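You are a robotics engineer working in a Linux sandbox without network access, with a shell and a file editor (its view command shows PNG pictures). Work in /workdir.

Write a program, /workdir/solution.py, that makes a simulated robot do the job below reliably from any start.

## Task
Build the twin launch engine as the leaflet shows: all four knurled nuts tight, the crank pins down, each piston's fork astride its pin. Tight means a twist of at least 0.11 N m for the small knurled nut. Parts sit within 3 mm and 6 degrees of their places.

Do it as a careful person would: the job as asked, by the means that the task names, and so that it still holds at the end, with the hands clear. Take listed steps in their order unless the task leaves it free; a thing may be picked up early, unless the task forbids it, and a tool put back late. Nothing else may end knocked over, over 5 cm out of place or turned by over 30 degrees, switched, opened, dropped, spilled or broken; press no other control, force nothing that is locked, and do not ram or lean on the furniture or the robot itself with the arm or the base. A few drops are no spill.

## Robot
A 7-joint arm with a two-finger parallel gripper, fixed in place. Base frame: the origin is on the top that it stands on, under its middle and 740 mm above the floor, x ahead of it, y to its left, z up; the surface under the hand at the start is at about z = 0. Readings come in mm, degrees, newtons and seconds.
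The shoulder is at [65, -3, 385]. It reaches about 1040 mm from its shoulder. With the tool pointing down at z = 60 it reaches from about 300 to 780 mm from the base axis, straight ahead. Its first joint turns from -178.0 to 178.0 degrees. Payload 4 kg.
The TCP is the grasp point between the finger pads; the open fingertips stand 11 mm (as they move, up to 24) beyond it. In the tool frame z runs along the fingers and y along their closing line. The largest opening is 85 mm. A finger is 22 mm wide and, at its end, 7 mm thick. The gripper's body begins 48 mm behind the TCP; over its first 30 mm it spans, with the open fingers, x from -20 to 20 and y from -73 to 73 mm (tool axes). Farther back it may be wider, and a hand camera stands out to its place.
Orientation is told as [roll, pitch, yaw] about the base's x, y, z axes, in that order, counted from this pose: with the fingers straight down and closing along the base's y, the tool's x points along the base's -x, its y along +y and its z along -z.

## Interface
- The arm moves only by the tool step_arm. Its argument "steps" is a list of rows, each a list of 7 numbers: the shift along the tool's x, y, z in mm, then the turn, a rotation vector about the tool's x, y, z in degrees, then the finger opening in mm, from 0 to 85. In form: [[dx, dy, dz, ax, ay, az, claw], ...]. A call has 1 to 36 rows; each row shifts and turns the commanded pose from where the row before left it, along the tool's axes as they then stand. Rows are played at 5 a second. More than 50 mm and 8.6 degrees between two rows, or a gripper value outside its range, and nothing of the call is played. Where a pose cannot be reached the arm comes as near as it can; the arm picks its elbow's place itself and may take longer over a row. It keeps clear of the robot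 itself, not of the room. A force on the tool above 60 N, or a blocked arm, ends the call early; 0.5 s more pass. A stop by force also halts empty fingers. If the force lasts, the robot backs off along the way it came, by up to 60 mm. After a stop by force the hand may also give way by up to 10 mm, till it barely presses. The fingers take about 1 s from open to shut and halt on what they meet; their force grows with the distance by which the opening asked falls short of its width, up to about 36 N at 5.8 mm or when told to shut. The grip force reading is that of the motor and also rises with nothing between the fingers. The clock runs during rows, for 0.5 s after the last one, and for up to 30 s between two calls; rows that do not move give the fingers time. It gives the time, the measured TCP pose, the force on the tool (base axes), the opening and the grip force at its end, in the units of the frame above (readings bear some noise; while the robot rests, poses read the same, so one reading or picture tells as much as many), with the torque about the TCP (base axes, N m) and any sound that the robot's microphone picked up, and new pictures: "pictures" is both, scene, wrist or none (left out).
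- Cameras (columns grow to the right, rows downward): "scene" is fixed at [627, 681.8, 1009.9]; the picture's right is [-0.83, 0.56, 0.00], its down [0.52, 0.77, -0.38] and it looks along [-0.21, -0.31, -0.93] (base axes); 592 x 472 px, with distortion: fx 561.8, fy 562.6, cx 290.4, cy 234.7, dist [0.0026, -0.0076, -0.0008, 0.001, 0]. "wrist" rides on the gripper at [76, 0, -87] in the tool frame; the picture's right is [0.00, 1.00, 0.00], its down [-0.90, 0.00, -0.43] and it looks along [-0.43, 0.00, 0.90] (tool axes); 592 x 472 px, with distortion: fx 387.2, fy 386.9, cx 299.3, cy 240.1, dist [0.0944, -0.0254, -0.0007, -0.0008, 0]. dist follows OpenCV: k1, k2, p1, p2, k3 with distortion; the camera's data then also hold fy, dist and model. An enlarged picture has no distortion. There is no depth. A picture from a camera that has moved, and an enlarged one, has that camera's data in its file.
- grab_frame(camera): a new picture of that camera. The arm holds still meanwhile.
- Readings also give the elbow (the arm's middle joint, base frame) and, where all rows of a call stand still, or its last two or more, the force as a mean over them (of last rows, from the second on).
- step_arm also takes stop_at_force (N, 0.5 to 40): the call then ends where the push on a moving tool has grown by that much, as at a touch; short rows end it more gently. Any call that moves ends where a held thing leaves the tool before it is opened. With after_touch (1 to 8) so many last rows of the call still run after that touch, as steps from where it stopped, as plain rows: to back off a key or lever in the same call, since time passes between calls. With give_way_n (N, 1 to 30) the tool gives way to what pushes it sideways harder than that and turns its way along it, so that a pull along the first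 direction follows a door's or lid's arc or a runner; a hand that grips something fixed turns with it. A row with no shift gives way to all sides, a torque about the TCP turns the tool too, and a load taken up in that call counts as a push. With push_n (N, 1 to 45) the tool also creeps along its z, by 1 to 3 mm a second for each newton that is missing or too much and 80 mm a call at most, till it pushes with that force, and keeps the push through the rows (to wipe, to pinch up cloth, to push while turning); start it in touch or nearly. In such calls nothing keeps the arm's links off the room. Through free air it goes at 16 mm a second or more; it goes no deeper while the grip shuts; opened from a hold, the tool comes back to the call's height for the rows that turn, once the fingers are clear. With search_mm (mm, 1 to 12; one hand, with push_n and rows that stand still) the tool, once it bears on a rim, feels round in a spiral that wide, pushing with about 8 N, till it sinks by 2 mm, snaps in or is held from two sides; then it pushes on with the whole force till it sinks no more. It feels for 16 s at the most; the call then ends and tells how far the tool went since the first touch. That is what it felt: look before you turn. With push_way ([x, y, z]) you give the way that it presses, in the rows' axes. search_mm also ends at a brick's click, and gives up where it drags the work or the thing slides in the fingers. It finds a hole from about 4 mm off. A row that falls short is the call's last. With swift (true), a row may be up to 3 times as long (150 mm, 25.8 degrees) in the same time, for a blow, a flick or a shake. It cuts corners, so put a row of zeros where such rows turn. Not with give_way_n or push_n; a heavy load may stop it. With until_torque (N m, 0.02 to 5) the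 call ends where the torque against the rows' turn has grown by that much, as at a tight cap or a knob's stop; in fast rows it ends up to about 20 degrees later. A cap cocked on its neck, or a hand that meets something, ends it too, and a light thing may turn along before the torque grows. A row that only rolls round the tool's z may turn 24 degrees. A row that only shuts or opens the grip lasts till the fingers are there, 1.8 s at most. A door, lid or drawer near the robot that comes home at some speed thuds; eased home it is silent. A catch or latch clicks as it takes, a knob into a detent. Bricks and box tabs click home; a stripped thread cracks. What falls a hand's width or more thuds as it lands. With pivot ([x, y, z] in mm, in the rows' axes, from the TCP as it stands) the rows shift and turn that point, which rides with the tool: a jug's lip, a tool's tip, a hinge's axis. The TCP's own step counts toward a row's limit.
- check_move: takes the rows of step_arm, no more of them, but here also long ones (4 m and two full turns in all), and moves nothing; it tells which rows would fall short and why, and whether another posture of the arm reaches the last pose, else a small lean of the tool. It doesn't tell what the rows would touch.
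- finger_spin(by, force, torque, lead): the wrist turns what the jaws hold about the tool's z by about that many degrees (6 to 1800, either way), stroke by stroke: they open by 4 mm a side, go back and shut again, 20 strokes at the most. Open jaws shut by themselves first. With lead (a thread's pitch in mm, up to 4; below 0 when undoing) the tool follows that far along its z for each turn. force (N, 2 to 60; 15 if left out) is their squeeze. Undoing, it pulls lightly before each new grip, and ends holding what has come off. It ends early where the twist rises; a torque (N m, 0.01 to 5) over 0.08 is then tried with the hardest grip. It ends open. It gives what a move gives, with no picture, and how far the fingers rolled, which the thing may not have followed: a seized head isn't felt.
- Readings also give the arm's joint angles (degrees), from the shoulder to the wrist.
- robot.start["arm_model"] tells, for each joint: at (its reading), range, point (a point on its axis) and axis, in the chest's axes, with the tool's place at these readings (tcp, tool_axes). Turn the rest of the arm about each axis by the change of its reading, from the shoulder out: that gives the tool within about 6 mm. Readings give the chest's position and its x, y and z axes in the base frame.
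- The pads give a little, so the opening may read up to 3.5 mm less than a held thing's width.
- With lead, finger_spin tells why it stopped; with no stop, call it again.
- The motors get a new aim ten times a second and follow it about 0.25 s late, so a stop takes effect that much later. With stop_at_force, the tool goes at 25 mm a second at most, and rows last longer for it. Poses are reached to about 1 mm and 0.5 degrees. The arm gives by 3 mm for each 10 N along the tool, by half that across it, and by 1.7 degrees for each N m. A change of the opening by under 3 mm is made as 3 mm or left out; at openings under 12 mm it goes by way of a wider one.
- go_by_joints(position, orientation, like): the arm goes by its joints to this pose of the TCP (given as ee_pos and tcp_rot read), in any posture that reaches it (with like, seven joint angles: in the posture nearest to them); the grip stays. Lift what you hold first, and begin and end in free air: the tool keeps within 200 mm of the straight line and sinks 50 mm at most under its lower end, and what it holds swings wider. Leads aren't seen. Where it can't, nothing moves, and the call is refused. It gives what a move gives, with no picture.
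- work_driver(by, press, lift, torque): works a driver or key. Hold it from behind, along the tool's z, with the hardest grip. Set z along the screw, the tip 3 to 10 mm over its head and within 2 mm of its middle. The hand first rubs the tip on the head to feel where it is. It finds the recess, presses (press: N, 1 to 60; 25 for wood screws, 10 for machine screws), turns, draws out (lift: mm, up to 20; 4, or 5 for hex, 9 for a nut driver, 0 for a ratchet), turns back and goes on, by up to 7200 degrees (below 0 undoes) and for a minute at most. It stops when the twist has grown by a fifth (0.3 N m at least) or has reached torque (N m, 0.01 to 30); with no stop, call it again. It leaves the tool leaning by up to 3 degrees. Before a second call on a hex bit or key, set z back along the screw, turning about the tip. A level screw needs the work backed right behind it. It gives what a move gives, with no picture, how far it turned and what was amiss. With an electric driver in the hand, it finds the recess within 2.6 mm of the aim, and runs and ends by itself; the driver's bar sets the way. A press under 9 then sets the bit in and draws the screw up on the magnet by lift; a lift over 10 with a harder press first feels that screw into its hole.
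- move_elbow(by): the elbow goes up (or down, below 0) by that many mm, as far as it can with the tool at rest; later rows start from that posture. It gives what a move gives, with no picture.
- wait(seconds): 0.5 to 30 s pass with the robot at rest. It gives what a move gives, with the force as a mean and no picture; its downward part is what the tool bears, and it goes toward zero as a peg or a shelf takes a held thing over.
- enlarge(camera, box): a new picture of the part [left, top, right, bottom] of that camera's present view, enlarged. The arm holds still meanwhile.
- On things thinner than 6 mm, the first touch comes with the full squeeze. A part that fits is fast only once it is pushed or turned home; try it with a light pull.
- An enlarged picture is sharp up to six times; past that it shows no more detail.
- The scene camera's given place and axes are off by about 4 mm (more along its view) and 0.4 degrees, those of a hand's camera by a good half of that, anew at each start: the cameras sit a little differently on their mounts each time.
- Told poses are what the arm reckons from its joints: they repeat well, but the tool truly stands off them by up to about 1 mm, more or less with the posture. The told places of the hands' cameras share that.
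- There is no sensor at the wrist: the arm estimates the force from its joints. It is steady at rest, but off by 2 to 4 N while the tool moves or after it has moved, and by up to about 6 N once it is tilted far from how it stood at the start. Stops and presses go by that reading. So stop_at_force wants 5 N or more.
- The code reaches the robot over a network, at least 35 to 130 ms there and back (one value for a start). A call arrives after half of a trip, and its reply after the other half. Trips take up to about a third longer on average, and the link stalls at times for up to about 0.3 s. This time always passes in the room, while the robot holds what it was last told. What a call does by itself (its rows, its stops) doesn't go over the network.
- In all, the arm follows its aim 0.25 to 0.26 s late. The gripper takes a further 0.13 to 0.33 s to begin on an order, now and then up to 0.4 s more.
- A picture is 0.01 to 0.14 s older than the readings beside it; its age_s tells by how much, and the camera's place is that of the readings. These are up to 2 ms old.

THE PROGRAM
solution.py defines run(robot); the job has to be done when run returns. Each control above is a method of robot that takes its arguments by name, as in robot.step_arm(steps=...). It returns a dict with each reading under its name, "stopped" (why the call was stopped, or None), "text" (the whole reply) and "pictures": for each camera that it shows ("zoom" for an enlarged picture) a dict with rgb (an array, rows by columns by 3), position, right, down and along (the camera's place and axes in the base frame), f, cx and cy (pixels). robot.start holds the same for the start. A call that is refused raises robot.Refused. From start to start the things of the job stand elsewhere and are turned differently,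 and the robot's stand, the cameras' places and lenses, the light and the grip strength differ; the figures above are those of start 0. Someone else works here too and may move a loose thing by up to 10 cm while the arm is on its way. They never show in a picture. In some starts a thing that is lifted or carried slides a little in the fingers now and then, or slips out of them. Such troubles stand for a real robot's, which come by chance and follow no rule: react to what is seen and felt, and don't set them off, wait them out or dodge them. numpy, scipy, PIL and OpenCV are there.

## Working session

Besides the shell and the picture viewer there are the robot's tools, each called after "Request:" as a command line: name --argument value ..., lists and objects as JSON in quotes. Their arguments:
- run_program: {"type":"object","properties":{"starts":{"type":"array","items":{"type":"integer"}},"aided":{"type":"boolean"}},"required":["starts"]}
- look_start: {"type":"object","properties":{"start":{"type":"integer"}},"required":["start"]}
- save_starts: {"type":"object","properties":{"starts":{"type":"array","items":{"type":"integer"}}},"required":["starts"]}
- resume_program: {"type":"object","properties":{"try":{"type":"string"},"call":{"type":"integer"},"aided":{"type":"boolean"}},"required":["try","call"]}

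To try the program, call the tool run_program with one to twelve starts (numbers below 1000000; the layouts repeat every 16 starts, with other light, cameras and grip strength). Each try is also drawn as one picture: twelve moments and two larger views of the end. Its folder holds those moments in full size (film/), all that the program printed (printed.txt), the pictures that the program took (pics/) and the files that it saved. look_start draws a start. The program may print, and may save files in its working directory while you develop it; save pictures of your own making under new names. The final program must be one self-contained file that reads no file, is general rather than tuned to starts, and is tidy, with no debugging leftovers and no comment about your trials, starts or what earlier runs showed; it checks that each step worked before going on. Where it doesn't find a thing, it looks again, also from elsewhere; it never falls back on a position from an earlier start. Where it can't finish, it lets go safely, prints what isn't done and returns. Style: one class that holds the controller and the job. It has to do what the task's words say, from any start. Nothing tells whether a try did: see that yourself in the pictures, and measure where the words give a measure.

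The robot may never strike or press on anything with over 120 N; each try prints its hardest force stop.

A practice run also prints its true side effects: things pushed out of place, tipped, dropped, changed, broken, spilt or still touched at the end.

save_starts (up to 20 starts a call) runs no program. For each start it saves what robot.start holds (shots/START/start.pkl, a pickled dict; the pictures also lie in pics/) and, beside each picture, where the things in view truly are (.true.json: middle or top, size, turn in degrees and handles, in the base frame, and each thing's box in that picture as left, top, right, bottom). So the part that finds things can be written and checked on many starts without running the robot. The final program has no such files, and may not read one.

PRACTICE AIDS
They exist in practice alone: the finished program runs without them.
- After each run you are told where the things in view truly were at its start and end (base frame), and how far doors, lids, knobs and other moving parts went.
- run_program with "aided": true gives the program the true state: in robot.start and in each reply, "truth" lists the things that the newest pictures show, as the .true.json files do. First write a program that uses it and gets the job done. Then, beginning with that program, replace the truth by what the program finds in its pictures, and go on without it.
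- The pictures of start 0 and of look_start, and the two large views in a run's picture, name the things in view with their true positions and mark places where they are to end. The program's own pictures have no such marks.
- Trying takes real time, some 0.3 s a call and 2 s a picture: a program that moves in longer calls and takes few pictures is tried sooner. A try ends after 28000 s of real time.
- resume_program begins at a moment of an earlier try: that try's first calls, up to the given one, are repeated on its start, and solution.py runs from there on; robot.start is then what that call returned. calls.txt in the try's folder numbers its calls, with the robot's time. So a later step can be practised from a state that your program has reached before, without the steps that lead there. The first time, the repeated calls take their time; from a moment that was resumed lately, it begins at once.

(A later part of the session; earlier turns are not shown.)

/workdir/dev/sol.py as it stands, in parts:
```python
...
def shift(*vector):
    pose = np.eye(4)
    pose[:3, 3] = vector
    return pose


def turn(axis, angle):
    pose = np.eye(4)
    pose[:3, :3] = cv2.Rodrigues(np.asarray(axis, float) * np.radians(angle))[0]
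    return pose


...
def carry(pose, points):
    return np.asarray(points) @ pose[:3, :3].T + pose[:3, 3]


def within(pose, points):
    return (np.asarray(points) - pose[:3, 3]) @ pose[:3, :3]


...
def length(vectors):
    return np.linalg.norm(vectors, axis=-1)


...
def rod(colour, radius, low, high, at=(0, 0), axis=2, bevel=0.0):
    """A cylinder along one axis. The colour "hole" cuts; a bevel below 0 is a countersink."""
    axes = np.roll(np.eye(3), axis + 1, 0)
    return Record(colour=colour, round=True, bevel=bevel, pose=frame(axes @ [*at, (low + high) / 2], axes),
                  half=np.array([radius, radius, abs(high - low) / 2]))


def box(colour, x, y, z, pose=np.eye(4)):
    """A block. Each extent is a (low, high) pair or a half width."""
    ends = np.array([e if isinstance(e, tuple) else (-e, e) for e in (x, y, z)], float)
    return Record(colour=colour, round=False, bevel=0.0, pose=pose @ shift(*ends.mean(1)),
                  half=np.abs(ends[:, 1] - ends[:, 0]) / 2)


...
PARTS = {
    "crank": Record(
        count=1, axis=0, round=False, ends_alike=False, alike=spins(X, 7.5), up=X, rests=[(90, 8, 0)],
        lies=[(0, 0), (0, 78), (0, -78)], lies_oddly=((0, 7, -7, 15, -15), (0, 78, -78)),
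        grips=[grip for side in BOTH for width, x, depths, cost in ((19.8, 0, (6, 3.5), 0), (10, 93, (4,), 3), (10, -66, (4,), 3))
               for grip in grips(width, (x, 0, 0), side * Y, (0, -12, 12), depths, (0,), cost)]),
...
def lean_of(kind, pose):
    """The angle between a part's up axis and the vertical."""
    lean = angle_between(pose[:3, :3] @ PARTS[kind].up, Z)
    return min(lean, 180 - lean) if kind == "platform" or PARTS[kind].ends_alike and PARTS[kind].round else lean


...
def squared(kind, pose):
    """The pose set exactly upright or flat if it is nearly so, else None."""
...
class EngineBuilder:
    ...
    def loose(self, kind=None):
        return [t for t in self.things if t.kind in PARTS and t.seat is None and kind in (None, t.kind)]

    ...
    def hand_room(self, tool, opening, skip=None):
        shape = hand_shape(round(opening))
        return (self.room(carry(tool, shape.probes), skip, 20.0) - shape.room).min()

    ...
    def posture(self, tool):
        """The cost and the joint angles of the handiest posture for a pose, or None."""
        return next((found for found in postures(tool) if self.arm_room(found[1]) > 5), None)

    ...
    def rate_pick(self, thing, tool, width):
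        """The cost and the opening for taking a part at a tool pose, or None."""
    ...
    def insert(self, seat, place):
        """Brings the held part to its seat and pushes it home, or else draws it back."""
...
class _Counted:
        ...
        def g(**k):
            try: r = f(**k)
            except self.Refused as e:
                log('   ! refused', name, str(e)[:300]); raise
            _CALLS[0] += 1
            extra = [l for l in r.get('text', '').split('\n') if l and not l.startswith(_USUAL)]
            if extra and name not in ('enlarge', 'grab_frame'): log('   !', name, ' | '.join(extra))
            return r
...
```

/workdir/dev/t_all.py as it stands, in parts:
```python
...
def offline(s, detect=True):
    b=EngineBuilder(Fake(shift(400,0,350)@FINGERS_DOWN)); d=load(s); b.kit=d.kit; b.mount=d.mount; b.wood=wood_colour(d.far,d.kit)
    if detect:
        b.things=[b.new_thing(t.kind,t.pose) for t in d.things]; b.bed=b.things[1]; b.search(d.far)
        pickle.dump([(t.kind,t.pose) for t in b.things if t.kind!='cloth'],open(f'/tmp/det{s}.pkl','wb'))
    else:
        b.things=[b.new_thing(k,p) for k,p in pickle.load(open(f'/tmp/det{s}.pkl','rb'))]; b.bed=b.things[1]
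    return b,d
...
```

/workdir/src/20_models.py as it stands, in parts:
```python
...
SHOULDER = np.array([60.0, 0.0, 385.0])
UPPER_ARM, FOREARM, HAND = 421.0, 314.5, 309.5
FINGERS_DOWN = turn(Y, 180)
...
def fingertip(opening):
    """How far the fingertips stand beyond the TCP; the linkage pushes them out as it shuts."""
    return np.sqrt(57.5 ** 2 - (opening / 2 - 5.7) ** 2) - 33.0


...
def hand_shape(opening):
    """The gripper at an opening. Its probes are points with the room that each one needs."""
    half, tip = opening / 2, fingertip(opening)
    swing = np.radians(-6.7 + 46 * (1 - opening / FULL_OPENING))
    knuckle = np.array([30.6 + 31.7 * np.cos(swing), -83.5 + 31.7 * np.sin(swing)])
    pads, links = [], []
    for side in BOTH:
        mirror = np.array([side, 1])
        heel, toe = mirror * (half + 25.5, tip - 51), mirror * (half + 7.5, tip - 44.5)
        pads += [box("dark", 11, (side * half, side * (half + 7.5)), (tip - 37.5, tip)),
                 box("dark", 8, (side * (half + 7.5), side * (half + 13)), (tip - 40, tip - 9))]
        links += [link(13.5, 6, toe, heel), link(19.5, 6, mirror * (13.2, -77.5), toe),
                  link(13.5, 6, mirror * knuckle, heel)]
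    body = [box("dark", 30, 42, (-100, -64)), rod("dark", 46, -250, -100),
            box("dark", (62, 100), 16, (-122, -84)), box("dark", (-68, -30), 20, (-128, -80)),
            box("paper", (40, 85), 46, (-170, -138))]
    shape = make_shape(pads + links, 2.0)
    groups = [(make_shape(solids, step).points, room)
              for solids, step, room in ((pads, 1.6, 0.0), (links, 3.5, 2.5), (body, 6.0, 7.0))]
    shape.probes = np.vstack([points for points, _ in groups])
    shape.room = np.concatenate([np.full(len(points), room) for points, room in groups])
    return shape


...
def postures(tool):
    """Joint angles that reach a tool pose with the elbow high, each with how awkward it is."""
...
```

```bash
cd /workdir && cat src/70_job.py
```

```text
    # ------------------------------------------------------------ planning grips

    def standoff(self, thing, tool):
        """How far the tool backs off along itself till its fingertips are clear of a part."""
        return fingertip(20) + 12 - within(tool, carry(thing.pose, thing.shape.edges))[:, 2].min()

    def rate_pick(self, thing, tool, width):
        """The cost and the opening for taking a part at a tool pose, or None."""
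        closed = hand_shape(round(width))
        least = self.hand_room(tool, width, thing)
        if least < 0.6 or distance(thing.shape, within(thing.pose, carry(tool, closed.probes))).min() < -0.9:
            return None
        reached = self.posture(tool)
        back = self.standoff(thing, tool)
        if not reached or not postures(tool @ shift(0, 0, -back)) or not postures(shift(0, 0, 25) @ tool):
            return None
        options = []
        for spare in (12, 7, 4):
            opening = min(width + spare, FULL_OPENING)
            room = least
            for step in np.linspace(0, back, 2 + int(back / 12)):
                if room > 0.5:
                    room = min(room, self.hand_room(tool @ shift(0, 0, -step), opening))
            if room > 0.5:
                options.append((reached[0] + 2.5 / room, opening))
                if room > min(least, spare / 2) - 1:
                    break
        return min(options, default=None)

    def fitting(self, thing, seat, grasp, width):
        """The cost and the part's pose on the engine for the handiest way to fit what is so held, or None."""
        options = []
        back = -self.way_to(seat) * (seat.entries[0] + 12)
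        poses = shift(0, 0, seat.proud) @ seat.pose @ PARTS[seat.kind].alike
        tools = self.bed.pose @ poses @ inverse(grasp)
        tilts = np.degrees(np.arccos(np.clip(-tools[:, 2, 2], -1, 1)))
        for number in np.flatnonzero(tilts < min(tilts.min() + 5, 95)):
            tool = tools[number]
            reached = self.posture(tool)
            if reached and postures(shift(*back) @ tool):
                room = self.hand_room(tool, min(width + 6, FULL_OPENING), thing)
                for clear in (shift(*back / 2) @ tool, shift(*back) @ tool, tool @ shift(0, 0, -20)):
                    if room > 0.5:
                        room = min(room, self.hand_room(clear, width + 3, thing))
                if room > 0.5:
                    options.append((reached[0] + tilts[number] / 25 + 1.5 / room + abs(reached[1][6]) / 200,
                                    poses[number]))
        return min(options, key=lambda option: option[0], default=None)

    def restings(self, kind, grasp, width):
        """Ways to set down what is so held: costs, and tool poses over the origin of a level top."""
        hand, options = hand_shape(round(min(width + 6, FULL_OPENING))), []
        for tool in [FINGERS_DOWN @ turn(Y, tilt) for tilt in range(-65, 66, 5)]:
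            points = carry(tool @ grasp, SHAPES[kind].edges)
            tool = shift(*-points.mean(0)[:2], -points[:, 2].min()) @ tool
            drop = max(0, 1.2 - (carry(tool, hand.probes)[:, 2] - hand.room).min())
            lean = lean_of(kind, tool @ grasp)
            options += [(cost + 1.5 * abs(lean - wanted) / spare + drop / 2 + angle_between(tool[:3, 2], -Z) / 60,
                         shift(0, 0, drop) @ tool)
                        for wanted, spare, cost in PARTS[kind].rests if abs(lean - wanted) <= spare and drop < 4]
        return sorted(options, key=lambda option: option[0])

    def plan(self, thing, seat):
        """The best grip on a part: one that can fit it, or else one that can set it down more handily."""
        part = PARTS[thing.kind]
        tools = thing.pose @ part.alike[:, None] @ np.array([grip.pose for grip in part.grips])
        tilts = np.degrees(np.arccos(np.clip(-tools[..., 2, 2], -1, 1)))
        spans = length(tools[..., :3, 3] - HAND * tools[..., :3, 2] - SHOULDER)
        priors = tilts / 30 + 3 * np.abs(tools[..., 2, 1]) + [grip.cost for grip in part.grips]
        priors[(tilts > 68) | (spans > UPPER_ARM + FOREARM - 4)] = np.inf
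        for direct in (True, False):
            sequels, found = {}, []
            for alike, number in zip(*np.unravel_index(np.argsort(priors, axis=None), priors.shape)):
                prior, grip, tool = priors[alike, number], part.grips[number], tools[alike, number]
                if prior > min([plan.cost - 1 for plan in found] + [20]) or len(found) > 40:
                    break
                if sequels.get(number, True) is None:
                    continue
                rated = self.rate_pick(thing, tool, grip.width)
                if rated and number not in sequels:
                    grasp = inverse(grip.pose)
                    sequels[number] = (self.fitting(thing, seat, grasp, grip.width) if direct else
                                       next(iter(self.restings(thing.kind, grasp, grip.width)), None))
                if rated and sequels[number]:
                    found.append(Record(cost=prior + rated[0] + sequels[number][0], tool=tool, width=grip.width,
                                        opening=rated[1], direct=direct))
            if found:
                return min(found, key=lambda plan: plan.cost)
        return None

    # ------------------------------------------------------------ taking and letting go

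    def reach(self, goal):
        if not self.travel(goal):
            raise InterruptedError("the arm found no free way")

    def grip(self, thing, tool, width, opening):
        """Shuts the fingers on a part, at a tool pose that a last look corrects."""
        grip = inverse(thing.pose) @ tool
        back = shift(0, 0, -self.standoff(thing, tool))
        self.set_claw(opening)
        self.reach(tool @ back)
        view = self.snap_thing(thing, 6)
        seen = judge([view], thing.shape, thing.pose, self.others(thing), self.wood, leeway((3, 3, 0.01), 0.01), COARSE)
        log("  pre", seen.score, seen.colour, seen.pose[:3, 3] - thing.pose[:3, 3])
        if seen.worth < 0.17 or length(seen.pose[:3, 3] - thing.pose[:3, 3]) > 3:
            self.lose(thing, "is no longer where it was")
        goal = seen.pose @ grip @ inverse(view.tool) @ self.tool
        if self.move(goal, 5, stop_at_force=12):
            self.set_claw(0)
            self.width = width
            log("  closed", self.opening, width, self.reply["finger_force"])
            if self.grip_holds():
                self.held, self.grasp = thing, inverse(grip)
                return
            self.set_claw(opening)
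        self.move(goal @ back)
        raise InterruptedError(f"the fingers did not get hold of the {thing.kind}")

    def lift(self):
        """Lifts the held part clear of the holder or the place that it stood in."""
        thing = self.held
        stowed = self.room(carry(shift(0, 0, 12) @ thing.pose, thing.shape.points)).min() < 2
        if not self.move(shift(0, 0, 22 + 10 * stowed) @ self.aim, 3, stop_at_force=25):
            raise InterruptedError(f"the {thing.kind} is caught on something")
        self.look_in_hand()

    def look_in_hand(self):
        """Measures how the held part sits in the fingers, where it may have slid. Tells whether it could."""
        thing = self.held
        view = self.snap_thing(thing, 8)
        pads, tip = leeway((3, 0.3, 3), (0.6, 8, 0.6), view.tool[:3, :3]), shift(0, 0, fingertip(self.width) - 4)
        slides = sorted(grid([0, -5, 5], [0, 5, 10], [0, -8, 8, -20, 20]), key=lambda slide: length(slide / (5, 5, 8)))
        best = None
        for x, z, angle in slides:
            start = view.tool @ tip @ shift(x, 0, z) @ turn(Y, angle) @ inverse(tip) @ self.grasp
            found = judge([view], thing.shape, start, self.others(thing), self.wood, pads, COARSE)
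            best = found if best is None or found.worth > 1.1 * best.worth else best
            if best.worth > 0.42:
                break
        grasp = inverse(view.tool) @ best.pose
        log("  hand", self.opening, best.score, best.colour, (x, z, angle), grasp[:3, 3] - self.grasp[:3, 3], turn_vector(grasp[:3, :3] @ self.grasp[:3, :3].T))
        if best.worth > 0.2:
            self.grasp = grasp
        thing.pose = view.tool @ self.grasp
        return best.worth > 0.2

    def let_go(self):
        """Opens the fingers and backs away from the part."""
        thing, self.held = self.held, None
        thing.pose = self.tool @ self.grasp
        spare = next((s for s in (14, 10) if self.hand_room(self.tool, min(self.width + s, FULL_OPENING), thing) > 1), 6)
        self.set_claw(self.width + spare)
        self.move(self.aim @ shift(0, 0, -self.standoff(thing, self.aim)), 8)

    def parking(self):
        """A tool pose for setting the held part down on a free piece of the board, or None."""
        thing, radius = self.held, self.held.shape.radius
        places = carry(self.kit, grid(np.arange(-340, 341, 15), np.arange(-160, 91, 15), [BOARD_TOP]))
        edge = -solid_distance(box("", 370, (-190, 120), 500), within(self.kit, places))
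        free = np.min([edge] + [distance(t.shape, within(t.pose, places + height * Z))
                                for t in self.others(thing) if t.kind != "board" for height in (5, 40)], 0)
        costs = (60 / np.maximum(free - 0.8 * radius, 1) + np.abs(length(places[:, :2] - SHOULDER[:2]) - 480) / 150
                 + length(places - self.tool[:3, 3]) / 600)
        restings = self.restings(thing.kind, self.grasp, self.width)[:3]
        options = [(costs[place] + cost, shift(*places[place]) @ turn(Z, yaw) @ resting)
                   for place in np.argsort(costs)[:60:3] for cost, resting in restings for yaw in range(0, 360, 30)]
        rated = []
        for cost, tool in sorted(options, key=lambda option: option[0]):
            reached = self.posture(tool)
            if (reached and self.room(carry(tool @ self.grasp, thing.shape.points) + 4 * Z).min() > 3
                    and min(self.hand_room(tool @ shift(0, 0, -back), min(self.width + 8, FULL_OPENING)) for back in (0, 20, 40)) > 0.5):
                rated.append((cost + reached[0], tool))
            if len(rated) > 12:
                break
        return min(rated, key=lambda option: option[0], default=(0, None))[1]

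    def set_down(self):
        """Puts the held part on a free piece of the board."""
        tool, before, edges = self.parking(), self.grasp, self.held.shape.edges
        log("  park", tool is not None and within(self.kit, tool[:3, 3]), tool is not None and lean_of(self.held.kind, tool @ self.grasp))
        if tool is None:
            raise InterruptedError(f"there is no room to set the {self.held.kind} down")
        self.reach(shift(0, 0, 25) @ tool)
        self.look_in_hand()
        sunk = carry(tool @ before, edges)[:, 2].min() - carry(tool @ self.grasp, edges)[:, 2].min()
        if self.move(shift(0, 0, sunk + 4) @ tool, 6, stop_at_force=8):
            self.move(shift(0, 0, sunk) @ tool, 1, stop_at_force=6)
        self.let_go()

    # ------------------------------------------------------------ fitting

    def way_to(self, seat):
        return self.bed.pose[:3, :3] @ seat.way

    def engine_shape(self, things):
        """One shape, in the engine's frame, for some of the things that make up the engine."""
        return make_shape([Record(**{**vars(solid), "pose": inverse(self.bed.pose) @ thing.pose @ solid.pose})
                           for thing in things for solid in thing.shape.solids + thing.shape.holes], 1.3)

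    def find_engine(self):
        """Measures anew where the bed, which is loose on the board, stands."""
        views, points = [], carry(self.bed.pose, self.bed.shape.points)
        for _ in range(3):
            if self.look_at(points, 300, views, self.bed):
                views.append(self.snap_thing(self.bed, 15))
        level = leeway((10, 10, 0.01), (0.01, 0.01, 4))
        found = max((fit(views, self.bed.shape, shift(*offset) @ self.bed.pose, self.others(self.bed), level, (6, *COARSE))
                     for offset in grid([-8, 0, 8], [-8, 0, 8], [0])), key=lambda result: result.score)
        log("  engine", found.score, within(self.kit, found.pose[:3, 3]), turn_vector(found.pose[:3, :3] @ self.kit[:3, :3].T))
        if found.score < 0.25:
            raise InterruptedError("the engine bed could not be measured")
        pose = shift(*found.pose[:3, 3]) @ turn(Z, np.degrees(np.arctan2(found.pose[1, 0], found.pose[0, 0])))
        for thing in self.things:
            if thing.seat:
                thing.pose = pose @ inverse(self.bed.pose) @ thing.pose
        self.bed.pose, self.engine_lost = pose, False

    def sight_engine(self, seat):
        """The engine's pose, going by the parts around a seat as the camera now sees them."""
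        engine, guides = self.bed.pose, [thing for kind in seat.guides for thing in self.fitted(kind)]
        view = self.snap(carry(engine @ shift(*seat.pose[:2, 3], seat.mouth), grid([-55, 55], [-45, 45], [-25, 0])))
        others = [thing for thing in self.things if not any(thing is guide for guide in guides)]
        found = fit([view], self.engine_shape(guides), engine, others, leeway((2, 2, 0.005), 0.01), (3, *FINE))
        log("  guide", found.score, found.extent, within(engine, found.pose[:3, 3]))
        if found.score < 0.22 or length(found.pose[:2, 3] - engine[:2, 3]) > 2.5:
            self.engine_lost = True
            raise InterruptedError("the engine is not where it was")
        return found.pose

    def line_up(self, seat, place):
        """The tool pose that puts the held part on its seat, going by what the camera sees of both."""
        if not self.look_in_hand():
            raise InterruptedError(f"it cannot be seen how the {seat.kind} is held")
        pose = self.sight_engine(seat) @ place
        if PARTS[seat.kind].round:
            pose = nearest_alike(seat.kind, pose, self.held.pose)
        elif seat.kind == "crank":
            _, y, z = self.held.pose[:3, 2] @ pose[:3, :3]
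            pose = pose @ turn(X, np.degrees(np.arctan2(-y, z)))
        return pose @ inverse(self.held.pose) @ self.tool

    def push(self, goal, way, depth, stride):
        """Pushes the held part on till it is depth before its place. Tells how far before its place it is."""
        for force in (7, 12):
            if self.move(shift(*-way * depth) @ goal, stride, stop_at_force=force):
                break
            log("  stop", within(goal, self.tool[:3, 3]), self.reply["ft_force"])
            if (goal[:3, 3] - self.tool[:3, 3]) @ way < max(depth, 0) + 1:
                break
        return (goal[:3, 3] - self.tool[:3, 3]) @ way

    def slide_on(self, seat, place, feel):
        """Takes the held part past its guides, feeling for them if need be. Tells whether it went home."""
        way, goal = self.way_to(seat), self.line_up(seat, place)
        for entry in seat.entries:
            if self.push(goal, way, entry + 3, 4) > entry + 6:
                return False
            goal = self.line_up(seat, place)
            self.move(shift(*-way * (entry + 2)) @ goal, 2, stop_at_force=12)
            past = max(entry - 6, 1)
            if self.push(goal, way, past, 1.2) > past + 2.5:
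                if not feel:
                    return False
                self.call("step_arm", steps=[[0] * 7] * 3, push_n=8, search_mm=3, push_way=(way @ self.tool[:3, :3]).tolist())
                self.aim = self.tool
                goal = shift(*way * ((goal[:3, 3] - self.tool[:3, 3]) @ way)) @ self.tool
        self.push(goal, way, 2, 2.5)
        short = self.push(goal, way, -3, 1)
        log("  home", seat.kind, short, within(goal, self.tool[:3, 3]), self.reply["ft_force"])
        return short < 2.5

    def insert(self, seat, place):
        """Brings the held part to its seat and pushes it home, or else draws it back."""
        way, home = self.way_to(seat), False
        self.reach(shift(*-way * (seat.entries[0] + 12)) @ self.bed.pose @ place @ inverse(self.grasp))
        start = self.aim[:3, 3]
        try:
            home = self.slide_on(seat, place, self.held.failures > 1)
        finally:
            if self.held and not home:
                self.move(shift(*way * ((start - self.aim[:3, 3]) @ way)) @ self.aim, 3, stop_at_force=25)
        if not home:
            raise InterruptedError(f"the {seat.kind} did not go home")

    def sight(self, thing):
        """A fit of a part close to the hand, which also tells where it is in the tool's frame."""
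        view = self.snap_thing(thing, 7)
        found = judge([view], thing.shape, thing.pose, self.others(thing), self.wood, leeway(2, 3), COARSE)
        found.in_tool = inverse(view.tool) @ found.pose
        return found

    def turn_nut(self, angle, strokes):
        """Turns the nut between the fingers in strokes, following its thread."""
        rows = angle // 24
        stroke = ([[0, 0, 0, 0, 0, 0, 0]] + [[0, 0, 0.1 * (row % 2), 0, 0, 24, 0] for row in range(rows)]
                  + [[0, 0, 0, 0, 0, 0, self.claw]] + [[0, 0, 0, 0, 0, -24, self.claw]] * rows)
        if not self.call("step_arm", steps=stroke * strokes)["stopped"]:
            self.aim = self.aim @ shift(0, 0, 0.1 * (rows // 2) * strokes)

    def tighten(self, nut, seat):
        """Runs a nut down its stud with the tool on the stud's axis, and tightens it."""
        hold = shift(0, 0, fingertip(17) - 1)
        tools = [shift(*nut.pose[:3, 3] + 18 * Z) @ hold @ turn(Z, yaw) @ FINGERS_DOWN for yaw in range(0, 360, 15)]
        self.set_claw(26)
        upright = min(tools, key=lambda tool: abs(postures(tool)[0][1][6] - 96))
        self.reach(upright)
        for _ in range(16):
            seen = self.sight(nut)
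            nut.pose = seen.pose
            height = seen.pose[2, 3] - seat.pose[2, 3]
            log("  nut", seen.score, height, seen.in_tool[:3, 3], self.reply["ft_force"])
            self.move(hold @ frame(carry(self.tool, seen.in_tool[:3, 3]), upright[:3, :3]), 5, stop_at_force=10)
            if height > 1.6:
                self.turn_nut(192, 2)
            else:
                self.call("finger_spin", by=800, lead=PITCH, torque=0.12)
                self.aim = self.tool
                if "twist" in str(self.reply["stopped"]):
                    break
            nut.pose[2, 3] = self.tool[2, 3] - hold[2, 3]
        self.turn_nut(72, 1)
        log("  tight", self.reply["stopped"], self.joints[6], self.reply["ft_force"])
        self.move(shift(0, 0, 18) @ self.aim)
        nut.pose = self.bed.pose @ seat.pose

    def true_crank(self):
        """Slides and rolls the crank by its sleeve till it lies centred with its pins down."""
        crank, seat = self.fitted("crank")[0], SEATS[0]
        for _ in range(6):
            self.set_claw(FULL_OPENING)
            views = self.close_views(crank)
            engine = fit(views, self.bed.shape, self.bed.pose, self.others(self.bed), leeway((2, 2, 0.005), 0.01)).pose
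            bearings = leeway((3, 0.01, 0.01), (20, 0.01, 0.01), engine[:3, :3])
            found = max((fit(views, crank.shape, engine @ seat.pose @ turn(X, roll), self.others(crank), bearings, COARSE)
                         for roll in range(0, 360, 30)), key=lambda result: result.score)
            place = inverse(engine @ seat.pose) @ found.pose
            crank.pose = self.bed.pose @ seat.pose @ place
            slid, roll = place[0, 3], np.degrees(np.arctan2(place[2, 1], place[1, 1]))
            log("  crank", found.score, slid, roll)
            if found.score < 0.25:
                break
            if abs(slid) < 1 and abs(roll) < 3:
                return
            half = np.clip(roll / 2, -30, 30)
            poses = [[self.bed.pose @ seat.pose @ shift(x, 0, 0) @ turn(X, lean) @ turn(Z, yaw) @ FINGERS_DOWN
                      @ shift(0, 0, 4 - fingertip(20)) for x, lean in ((slid, half), (0, -half))] for yaw in (0, 180)]
            poses = [pair for pair in poses if all(map(self.posture, pair))]
            if not poses:
                break
            first, last = min(poses, key=lambda pair: self.posture(pair[0])[0])
            self.grip(crank, first, 19.8, 32)
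            pivot, steps = shift(0, 0, fingertip(20) - 4), 1 + int(abs(half) / 3)
            start = self.aim @ pivot
            for share in np.linspace(0, 1, steps + 1)[1:]:
                axis = self.bed.pose[:3, 0]
                self.move(frame(start[:3, 3] - share * slid * axis, (turn(axis, -2 * half * share) @ start)[:3, :3])
                          @ inverse(pivot), 10)
            self.let_go()
        raise InterruptedError("the crank could not be set with its pins down")

    # ------------------------------------------------------------ the job

    def fetch(self, seat):
        """Picks up a part for a seat."""
        if not self.loose(seat.kind) or self.last_seen is not None:
            self.look_for_missing()
        if not self.loose(seat.kind):
            raise InterruptedError(f"no {seat.kind} was found")
        thing = min(self.loose(seat.kind), key=lambda t: (t.failures, length(t.pose[:3, 3] - self.kit[:3, 3])))
        self.set_claw(FULL_OPENING)
        self.inspect(thing)
        plan = self.plan(thing, seat)
        log("plan", plan and (plan.cost, plan.direct, plan.width, plan.opening, angle_between(plan.tool[:3, 2], -Z)))
        thing.failures += 1
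        if plan is None:
            raise InterruptedError(f"the {thing.kind} cannot be gripped where it lies")
        self.grip(thing, plan.tool, plan.width, plan.opening)
        thing.failures = 0
        self.lift()

    def fit_part(self, seat):
        """Puts a part on a seat, or at least sets it down so that it can be gripped more handily."""
        if not self.held:
            self.fetch(seat)
        thing = self.held
        thing.failures += 1
        chosen = self.fitting(thing, seat, self.grasp, self.width) if thing.failures < 4 else None
        if chosen is None:
            thing.failures = 0
            return self.set_down()
        self.insert(seat, chosen[1])
        self.let_go()
        found = self.sight(thing)
        place = inverse(self.sight_engine(seat)) @ found.pose
        off, askew = misfit(seat.kind, place, shift(0, 0, seat.proud) @ seat.pose)
        log("  sits", found.score, found.colour, place[:3, 3] - seat.pose[:3, 3], off, askew)
        if found.worth < 0.2:
            self.lose(thing, "did not stay on its seat")
        thing.pose = self.bed.pose @ place
        if off > 3.5 or askew > 6 and seat.kind != "crank":
            raise InterruptedError(f"the {seat.kind} does not sit right")
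        thing.seat, thing.pose = seat, self.bed.pose @ shift(0, 0, seat.proud) @ seat.pose

    def step(self, seat):
        """Works at a step of the leaflet. Tells whether it is done."""
        if self.engine_lost:
            self.find_engine()
        if not self.on_seat(seat):
            self.fit_part(seat)
        thing = self.on_seat(seat)
        if thing and seat.kind == "nut":
            self.tighten(thing, seat)
        if thing and seat.kind in ("crank", "wheel"):
            self.true_crank()
        return thing is not None

    def attempt(self, seat):
        try:
            return self.step(seat)
        except InterruptedError as trouble:
            log("TROUBLE", trouble)
            return False

    def on_seat(self, seat):
        return next((thing for thing in self.things if thing.seat is seat), None)

    def build(self):
        self.find_kit()
        self.survey()
        for seat in SEATS:
            if not any(self.attempt(seat) for _ in range(12)):
                return


def run(robot):
    EngineBuilder(robot).build()
```

```bash
cd /workdir && cat dev/devtools.py dev/r1.py dev/fake.py dev/t_all.py dev/build.sh dev/show.sh dev/ortho.py dev/ov.py dev/surv.py dev/truthlib.py
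```

```text
import pickle as _pickle, time as _time, os as _os, base64 as _b64
_T0 = _time.time(); _CALLS = [0]; _B = [None]
def _fmt(x):
    if isinstance(x, (float, np.floating)): return '%.2f' % x
    if isinstance(x, np.ndarray): return '[' + ' '.join('%.1f' % v if abs(v) > 20 else '%.2f' % v for v in x.ravel()) + ']'
    if isinstance(x, (tuple, list)): return '(' + ' '.join(map(_fmt, x)) + ')'
    return str(x)
_LOG = [None]
def log(*a):
    if _LOG[0] is None: _LOG[0] = open('log.txt', 'w')
    print('%d|%.0f' % (_CALLS[0], _time.time() - _T0), *map(_fmt, a), file=_LOG[0], flush=True)
_USUAL = ('time', 'ee_pos', 'tcp_rot', 'ft_', 'opening', 'finger_force', 'joint', 'elbow', 'chest', 'mean force')
class _Counted:
    def __init__(self, robot):
        self._r = robot; self.start = dict(robot.start); self.Refused = robot.Refused
        if _STATE:
            self.start = dict(robot.wait(seconds=0.5)); _CALLS[0] += 1
            self.start['pictures'] = {c: robot.grab_frame(camera=c)['pictures'][c] for c in ('wrist', 'scene')}; _CALLS[0] += 2
    def __getattr__(self, name):
        f = getattr(self._r, name)
        def g(**k):
            try: r = f(**k)
            except self.Refused as e:
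                log('   ! refused', name, str(e)[:300]); raise
            _CALLS[0] += 1
            extra = [l for l in r.get('text', '').split('\n') if l and not l.startswith(_USUAL)]
            if extra and name not in ('enlarge', 'grab_frame'): log('   !', name, ' | '.join(extra))
            return r
        return g
def _state(b):
    return dict(done=getattr(b, 'done', None), former=[(t.kind, t.pose) for t in b.former], last_seen=b.last_seen, kit=b.kit, mount=b.mount, wood=b.wood, aim=b.aim, claw=b.claw, grasp=b.grasp, width=getattr(b, 'width', None), calls=_CALLS[0],
        things=[dict(kind=t.kind, pose=t.pose, seat=next((i for i, s in enumerate(SEATS) if s is t.seat), None), failures=t.failures, held=t is b.held,
                     solids=[vars(s) for s in t.shape.solids] if t.kind == 'cloth' else None) for t in b.things])
def _save(b, tag=''):
    _pickle.dump(_state(b), open('state_%04d%s.pkl' % (_CALLS[0], tag), 'wb'))
def _restore(b, s):
    for k in ('kit', 'mount', 'wood', 'aim', 'claw', 'grasp', 'width'): setattr(b, k, s[k])
    b.things = []; _CALLS[0] += s['calls']
    for d in s['things']:
        t = b.new_thing(d['kind'], d['pose'], make_shape([Record(**x) for x in d['solids']], 8.0) if d['solids'] else None)
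        t.seat = None if d['seat'] is None else SEATS[d['seat']]; t.failures = d['failures']; b.things.append(t)
        if d['held']: b.held = t
    b.bed = b.things[1]; b.last_seen = s.get('last_seen'); b.former = [b.new_thing(*f) for f in s.get('former', [])]; b.done = s.get('done')
def _builder(robot):
    b = EngineBuilder(_Counted(robot))
    if _STATE: _restore(b, _pickle.loads(_b64.b64decode(_STATE)))
    return b


def run(robot):
    b = _builder(robot)
    if not _STATE: b.find_kit(); b.survey(); b.done = 0; _save(b)
    if b.done is None: b.done = sum(b.on_seat(s) is not None for s in SEATS)
    for seat in SEATS[b.done:_UPTO]:
        for k in range(_TRIES):
            log('== seat', seat.kind, seat.pose[:3, 3]); ok = b.attempt(seat); b.done += ok; _save(b)
            if ok: break
        else: break
    log('END', b.done)
_UPTO, _TRIES = 19, 6
from ov import *
import sol
sol.log=lambda *a: print(*map(sol._fmt,a))
class Fake:
    class Refused(Exception): pass
    def __init__(self, tool, joints=None, opening=85):
        self.tool=tool; self.q=postures(tool)[0][1] if joints is None else np.array(joints); self.o=opening; self.start=self.reply(); self.trace=[]
    def reply(self):
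        return {'ee_pos':self.tool[:3,3].tolist(),'tcp_rot':Rotation.from_matrix((self.tool@FINGERS_DOWN)[:3,:3]).as_euler('xyz',degrees=True).tolist(),'joint angles':list(self.q),'opening':self.o,'stopped':None,'text':'','finger_force':0}
    def step_arm(self,steps,**k):
        for r in steps: self.tool=self.tool@shift(*r[:3])@turn(np.array(r[3:6]),1)
        p=postures(self.tool)
        if p: self.q=min((q for _,q in p),key=lambda q:length(q-self.q))
        self.trace.append(('step',self.tool[:3,3].round())); return self.reply()
    def go_by_joints(self,position,orientation,like):
        self.tool=frame(position,Rotation.from_euler('xyz',orientation,degrees=True).as_matrix())@FINGERS_DOWN; self.q=np.array(like); self.trace.append(('swing',self.tool[:3,3].round(),self.q.round())); return self.reply()
    def wait(self,seconds): return self.reply()
def builder(state,tool=None,**k):
    b=EngineBuilder(Fake(shift(400,0,350)@FINGERS_DOWN if tool is None else tool,**k)); s=pickle.load(open(state,'rb')); sol._restore(b,s); b.aim=b.tool; return b
import sys; sys.path.insert(0,'/workdir/dev')
from surv import *
from fake import Fake
import sol
sol.log=lambda *a: None
def offline(s, detect=True):
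    b=EngineBuilder(Fake(shift(400,0,350)@FINGERS_DOWN)); d=load(s); b.kit=d.kit; b.mount=d.mount; b.wood=wood_colour(d.far,d.kit)
    if detect:
        b.things=[b.new_thing(t.kind,t.pose) for t in d.things]; b.bed=b.things[1]; b.search(d.far)
        pickle.dump([(t.kind,t.pose) for t in b.things if t.kind!='cloth'],open(f'/tmp/det{s}.pkl','wb'))
    else:
        b.things=[b.new_thing(k,p) for k,p in pickle.load(open(f'/tmp/det{s}.pkl','rb'))]; b.bed=b.things[1]
    return b,d
if __name__=='__main__':
  for s in map(int,sys.argv[2:]):
    t0=time.time(); b,d=offline(s, sys.argv[1]=='det'); out='L%d %.0fs missing %s: '%(s,time.time()-t0,b.missing())
    p,R=bedframe(s); T=[(t['name'],within(frame(p,R),np.array(t['centre'],float))) for t in things(s)]
    NM=dict(crank='crank',keep='keep',wheel='wheel',cylinder='lagged',head='head')
    for t in b.loose():
        if t.kind in NM:
            m=within(b.kit,carry(t.pose,t.shape.middle)); e=min([m-q for n,q in T if NM[t.kind] in n],key=length)
            if length(e)>3: out+='[ERR %s %s] '%(t.kind,e.round())
    for seat in SEATS:
        if not b.loose(seat.kind): continue
        t=min(b.loose(seat.kind),key=lambda t:length(t.pose[:3,3]-b.kit[:3,3])); t0=time.time()
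        lv=squared(t.kind,t.pose)
        if lv is not None: t.pose=lv
        p=b.plan(t,seat)
        if p is None or not p.direct or p.cost>5 or time.time()-t0>8:
            out+='%s%s l%.0f %s (%.0fs) | '%(seat.kind,within(b.kit,t.pose[:3,3]).round().astype(int).tolist(),lean_of(t.kind,t.pose),p and '%.1f%s w%.0f+%.0f t%.0f'%(p.cost,'' if p.direct else ' PARK',p.width,p.opening-p.width,angle_between(p.tool[:3,2],-Z)),time.time()-t0)
        t.pose=b.kit@seat.pose; t.seat=seat
    print(out,flush=True)
#!/bin/bash
# usage: build.sh [dev override file [state pickle]]
cd /workdir; cat src/*.py dev/devtools.py > dev/sol.py; cp dev/sol.py solution.py
if [ -n "$2" ]; then echo "_STATE = '$(base64 -w0 $2)'" >> solution.py; else echo "_STATE = None" >> solution.py; fi
if [ -n "$1" ]; then cat "$1" >> solution.py; fi
#!/bin/bash
sed -e 's/the force on the tool changed by as much as was asked.*/FORCE/' -e 's/the twist at the wrist rose to the torque asked for/TWIST/' "$1/log.txt" | grep -v -e '! step_arm stopped in row [0-9]*: FORCE' -e '   measure (' -e '   level ' | cut -c1-${2:-170}
import sys; sys.path.insert(0,'/workdir/dev')
from t_all import *
def ortho(views, kit, things, k=1.25):
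    xs, ys = np.arange(-480, 480, 1/k), np.arange(230, -240, -1/k)
    P = carry(kit, grid(xs, ys, [20])); best = np.full(len(P), -1e9); out = np.zeros((len(P), 3), np.uint8)
    for v in views:
        px = project(v, P); ok = inside(v, px, 1); w = unit(v.pose[:3,3]-P)[:,2]
        cover = loose_edges(v, [])[1]; q = np.clip(px.round().astype(int), 0, v.size-1); w = w - cover[q[:,1], q[:,0]]
        use = ok & (w > best); best[use] = w[use]; out[use] = v.rgb[q[use,1], q[use,0]]
    im = np.ascontiguousarray(out.reshape(len(xs), len(ys), 3).transpose(1,0,2))
    for t in things:
        if t.kind in PARTS and t.kind not in ('pillar','piston','platform'):
            m = within(kit, carry(t.pose, t.shape.middle)); c = (int((m[0]+480)*k), int((230-m[1])*k))
            cv2.circle(im, c, int(min(t.shape.radius,30)*k+4), (255,0,255), 1); cv2.putText(im, '%s%.0f'%(t.kind[:3], lean_of(t.kind,t.pose)), (c[0]-15,c[1]-int(min(t.shape.radius,30)*k+6)), 0, .4, (0,0,255), 1)
    return im
if __name__=='__main__':
    ims=[]
    for s in map(int,sys.argv[1:]):
        b,d=offline(s,False); ims.append(ortho(d.far,b.kit,b.things)); cv2.putText(ims[-1],str(s),(5,25),0,.9,(255,255,0),2)
    cv2.imwrite('/tmp/o.png',np.vstack(ims)[...,::-1])
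import sys, json, glob, pickle; sys.path.insert(0,'/workdir/dev')
from mont import mont
from sol import *
np.set_printoptions(precision=2, suppress=True, linewidth=200)
def thing(kind,pose): return Record(kind=kind,shape=SHAPES[kind],pose=pose)
def draw(v, things, up=1, blockers=(), col=(255,0,255)):
    im=cv2.resize(v.rgb,None,fx=up,fy=up,interpolation=cv2.INTER_CUBIC)
    for t in things:
        p,w,s=outline(t.shape,within(t.pose,v.pose[:3,3])); p=carry(t.pose,p[0][s[0]])
        p=p[within(v.pose,p)[:,2]>5]
        if len(blockers): p=p[~blocked(v,p,[b for b in blockers if b is not t])]
        q=project(v,p); q=q[inside(v,q,0)]
        q=np.round((q+.5)*up-.5).astype(int); im[q[:,1],q[:,0]]=col
    return im
def crop(v,im,point,half,up=1):
    c=(project(v,np.asarray(point,float))+.5)*up; return cv2.getRectSubPix(im,(2*half,2*half),tuple(map(float,c)))
def loadpic(run,n):
    f=glob.glob(f'{run}/pics/{n:03d}_zoom.png')[0]; d=json.load(open(f[:-4]+'.json')); d['rgb']=cv2.imread(f)[...,::-1].copy(); return d
from dims import *
from truthlib import *
import time
def load(s):
    f=sorted(glob.glob(f'/workdir/runs/*_start{s}/survey.pkl'))[-1]; d=pickle.load(open(f,'rb'))
    vs=[]
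    for e in d['log']:
        e[0]['rgb']=cv2.imdecode(e[0]['rgb'],1); scene=len(vs) in (0,d["n"][0]-1,len(d["log"])-1)
        v=make_view(e[0],np.eye(4) if scene else d['mount']); v.scene=scene; v.joints=e[3]
        if not scene: v.blockers=[Record(kind='hand',shape=hand_shape(85),pose=v.told@inverse(CAMERA))]
        vs.append(v)
    n0,n1=d['n']
    return Record(near=[v for v in vs[:n0] if not v.scene],far=vs[n0:n1],scene=[v for v in vs if v.scene],kit=d['kit'],mount=d['mount'],things=[thing(k,p) for k,p in d['things']])
import json, pickle, numpy as np
from scipy.spatial.transform import Rotation as Rot
def things(s): return json.load(open(f'/workdir/shots/{s%16}/pics/000_scene.true.json'))['things']
def bedframe(s):
    t=things(s);pl=[x for x in t if 'platform' in x['name']][0]
    R=Rot.from_euler('z',pl['yaw'],degrees=True).as_matrix()
    return np.array(pl['centre'])-R@[-262,57,24],R
```

```bash
cd /workdir && export OMP_NUM_THREADS=1 OPENBLAS_NUM_THREADS=1 && ls /tmp/det*.pkl && cat > /tmp/t1.py <<'E'
import sys; sys.path.insert(0,'/workdir/dev')
from t_all import *
import collections
for s,pl in ((4,(-244,-117)),(5,(-313,-203)),(5,(-364,-200)),(9,(-176,-6))):
    b,d=offline(s,False)
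    t=min(b.loose('nut'),key=lambda t:length(within(b.kit,t.pose[:3,3])[:2]-pl))
    lv=squared('nut',t.pose)
    if lv is not None: t.pose=lv
    print(s,within(b.kit,t.pose[:3,3]),lean_of('nut',t.pose),'base',t.pose[:3,3],length(t.pose[:2,3]-SHOULDER[:2]))
    part=PARTS['nut']; tools=t.pose@part.alike[:,None]@np.array([g.pose for g in part.grips]); tilts=np.degrees(np.arccos(np.clip(-tools[...,2,2],-1,1)))
    why=collections.Counter()
    for a,n in zip(*np.nonzero(tilts<68)):
        tool=tools[a,n]; w=16.9
        if not postures(tool): why['noik',round(tilts[a,n])//15]+=1; continue
        if b.hand_room(tool,w,t)<0.6: why['room',round(tilts[a,n])//15]+=1; continue
        if not b.posture(tool): why['arm']+=1; continue
        why['ok' if b.rate_pick(t,tool,w) else 'rate',round(tilts[a,n])//15]+=1
    print(sorted(why.items(),key=str))
    print([(o.kind,within(b.kit,o.pose[:3,3]).round()) for o in b.loose() if length(o.pose[:3,3]-t.pose[:3,3])<110])
E
python3 /tmp/t1.py; python3 dev/ortho.py 4 5 9
```

```text
/tmp/det0.pkl
/tmp/det1.pkl
/tmp/det11.pkl
/tmp/det12.pkl
/tmp/det14.pkl
/tmp/det15.pkl
/tmp/det2.pkl
/tmp/det3.pkl
/tmp/det4.pkl
/tmp/det5.pkl
/tmp/det6.pkl
/tmp/det7.pkl
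/tmp/det8.pkl
/tmp/det9.pkl
4 [-243.99 -117.21   17.78] 1.2074182697257333e-06 base [ 817.11 -128.37   17.09] 767.9146336579176
[(('noik', 0), 240), (('noik', 1), 320), (('noik', 2), 288), (('noik', 3), 300), (('noik', 4), 300), (('room', 1), 160), (('room', 2), 192), (('room', 3), 180), (('room', 4), 180)]
[('pillar', array([-203.,  -43.,   60.])), ('pillar', array([-203.,  -93.,   60.])), ('pillar', array([-156.,  -93.,   60.])), ('keep', array([-337., -116.,   19.])), ('nut', array([-244., -117.,   18.])), ('nut', array([-262.,  -18.,   19.])), ('nut', array([-288., -205.,    6.]))]
5 [-312.64 -202.54    6.48] 0.0 base [688.15 622.63   6.24] 884.4455617205878
[(('noik', 0), 240), (('noik', 1), 480), (('noik', 2), 446), (('noik', 3), 380), (('noik', 4), 360), (('room', 2), 34), (('room', 3), 100), (('room', 4), 120)]
[('nut', array([-313., -203.,    6.])), ('nut', array([-364., -200.,    7.]))]
5 [-363.8  -199.6     6.78] 0.0 base [739.31 619.71   6.49] 919.5143950136148
[(('noik', 0), 240), (('noik', 1), 480), (('noik', 2), 480), (('noik', 3), 420), (('noik', 4), 380), (('room', 3), 60), (('room', 4), 100)]
[('nut', array([-313., -203.,    6.])), ('nut', array([-364., -200.,    7.]))]
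9 [-175.88   -6.12   18.03] 0.0 base [ 264.38 -196.23   17.95] 283.3315325073986
[(('noik', 1), 160), (('noik', 2), 160), (('noik', 3), 122), (('noik', 4), 80), (('rate', 3), 2), (('room', 0), 240), (('room', 1), 320), (('room', 2), 320), (('room', 3), 356), (('room', 4), 400)]
[('pillar', array([-203.,  -43.,   60.])), ('pillar', array([-203.,  -93.,   60.])), ('pillar', array([-156.,  -43.,   60.])), ('pillar', array([-156.,  -93.,   60.])), ('platform', array([-262.,   57.,   24.])), ('nut', array([-176.,   -6.,   18.]))]
```

View /tmp/o.png

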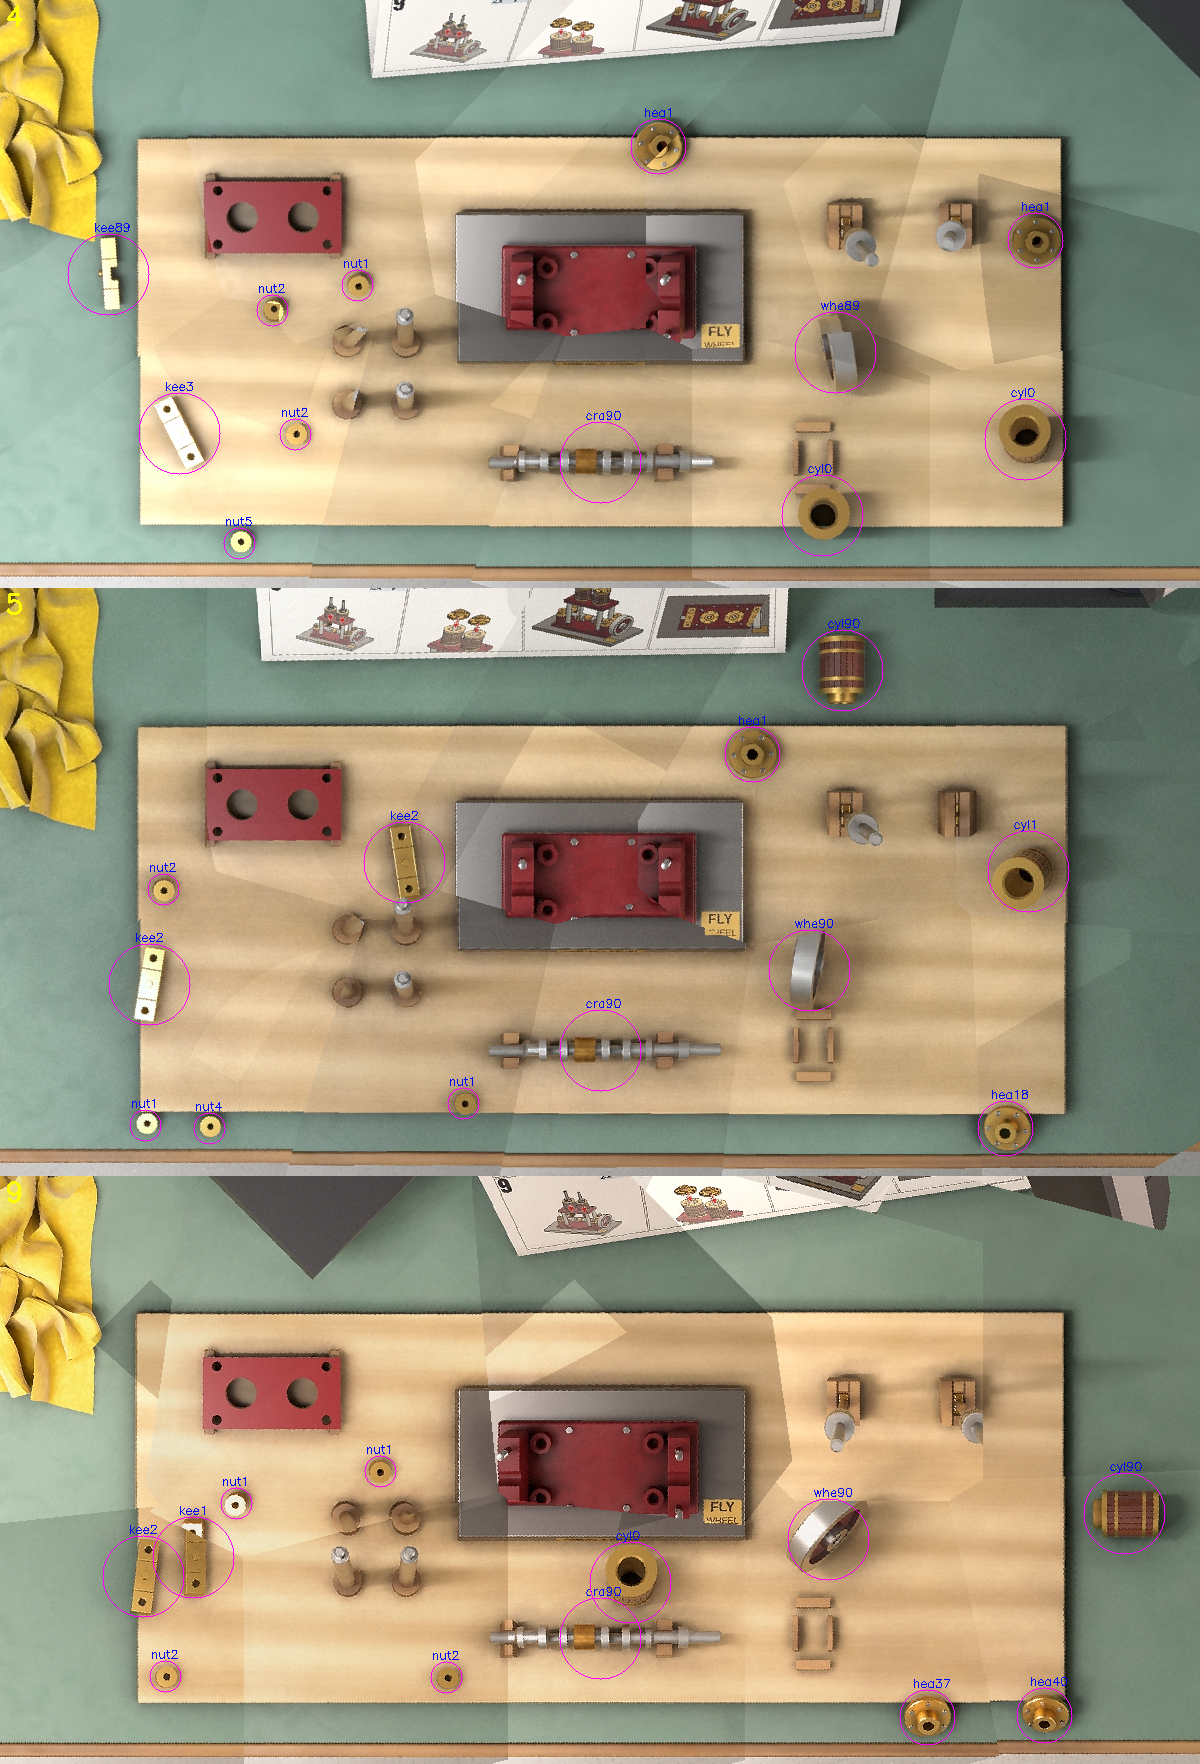

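```bash
cd /workdir && export OMP_NUM_THREADS=1 OPENBLAS_NUM_THREADS=1 && python3 - <<'E'
import re
p='src/20_models.py'; s=open(p).read()
s=s.replace('''body = [box("dark", 30, 42, (-100, -64)), rod("dark", 46, -250, -100),''','''body = [box("dark", 19, 42, (-80, -64)), box("dark", 30, 42, (-100, -80)), rod("dark", 46, -250, -100),''')
s=s.replace("(body, 6.0, 7.0)","(body, 5.0, 5.0)")
open(p,'w').write(s)
E
dev/build.sh dev/r1.py; cat > /tmp/t2.py <<'E'
import sys; sys.path.insert(0,'/workdir/dev')
from t_all import *
rng=np.random.default_rng(0)
for s,pl in ((4,(-244,-117)),(9,(-176,-6)),(5,(-313,-203)),(5,(-364,-200))):
    b,d=offline(s,False)
    t=min(b.loose('nut'),key=lambda t:length(within(b.kit,t.pose[:3,3])[:2]-pl))
    t.pose=squared('nut',t.pose); t.pose[2,3]=round(t.pose[2,3]/6)*6
    print(s,within(b.kit,t.pose[:3,3]),'shoulder in kit',within(b.kit,SHOULDER))
    for maxroll in (0,12,25):
        def tool(x):
            yaw,pitch,roll,off,depth=x; w=16.9*np.cos(np.radians(roll))+10*abs(np.sin(np.radians(roll)))
            return shift(*carry(t.pose,[0,0,1]))@turn(Z,yaw)@turn(X,roll)@FINGERS_DOWN@turn(Y,pitch)@shift(off,0,depth-fingertip(17)),w
        def f(x):
            T,w=tool(x); span=length(carry(T,-HAND*Z)-SHOULDER)
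            return min(b.hand_room(T,w+3,t),b.hand_room(T,w,t),(728-span)/5)
        lo,hi=np.array([-180,-70,-maxroll,-9,1.5]),np.array([180,70,maxroll,9,5])
        xs=rng.uniform(lo,hi,(400,5)); v=np.array([f(x) for x in xs])
        for it in range(8):
            top=xs[np.argsort(-v)[:12]]; new=np.clip(np.repeat(top,8,0)+rng.normal(size=(96,5))*[15,10,8,3,1]*0.75**it,lo,hi)
            xs=np.vstack([top,new]); v=np.array([f(x) for x in xs])
        print('  maxroll',maxroll,v.max().round(2),xs[v.argmax()].round(1))
E
time python3 /tmp/t2.py
```

```text
4 [-243.99 -117.21   18.7 ] shoulder in kit [383.13 327.03 384.42]
  maxroll 0 2.98 [172.4  10.3   0.    3.3   1.5]
  maxroll 12 2.95 [146.5   8.   -7.2   3.2   1.7]
  maxroll 25 3.43 [158.9  10.3  -8.6   9.    1.5]
9 [-175.88   -6.12   18.09] shoulder in kit [-181.95  277.36  384.92]
  maxroll 0 5.57 [-48.7   0.1   0.    2.2   1.5]
  maxroll 12 5.33 [135.7   1.9  -0.1   4.8   1.5]
  maxroll 25 5.16 [138.5  12.7   0.1   9.    1.5]
5 [-312.64 -202.54    6.24] shoulder in kit [316.02 419.64 385.14]
  maxroll 0 1.8 [ 75.4 -42.3   0.   -9.    3.2]
  maxroll 12 3.02 [-99.4  43.5   5.1   9.    1.6]
  maxroll 25 2.94 [-101.1   41.1    5.7    9.     1.5]
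5 [-363.8  -199.6     6.28] shoulder in kit [316.02 419.64 385.14]
  maxroll 0 -0.02 [ 61.  -43.4   0.   -9.    3.9]
  maxroll 12 1.66 [-108.8   44.8    9.2    9.     1.6]
  maxroll 25 1.43 [-109.5   43.7    9.3    9.     2.1]
real	2m0.785s
user	1m57.784s
sys	0m0.384s
```

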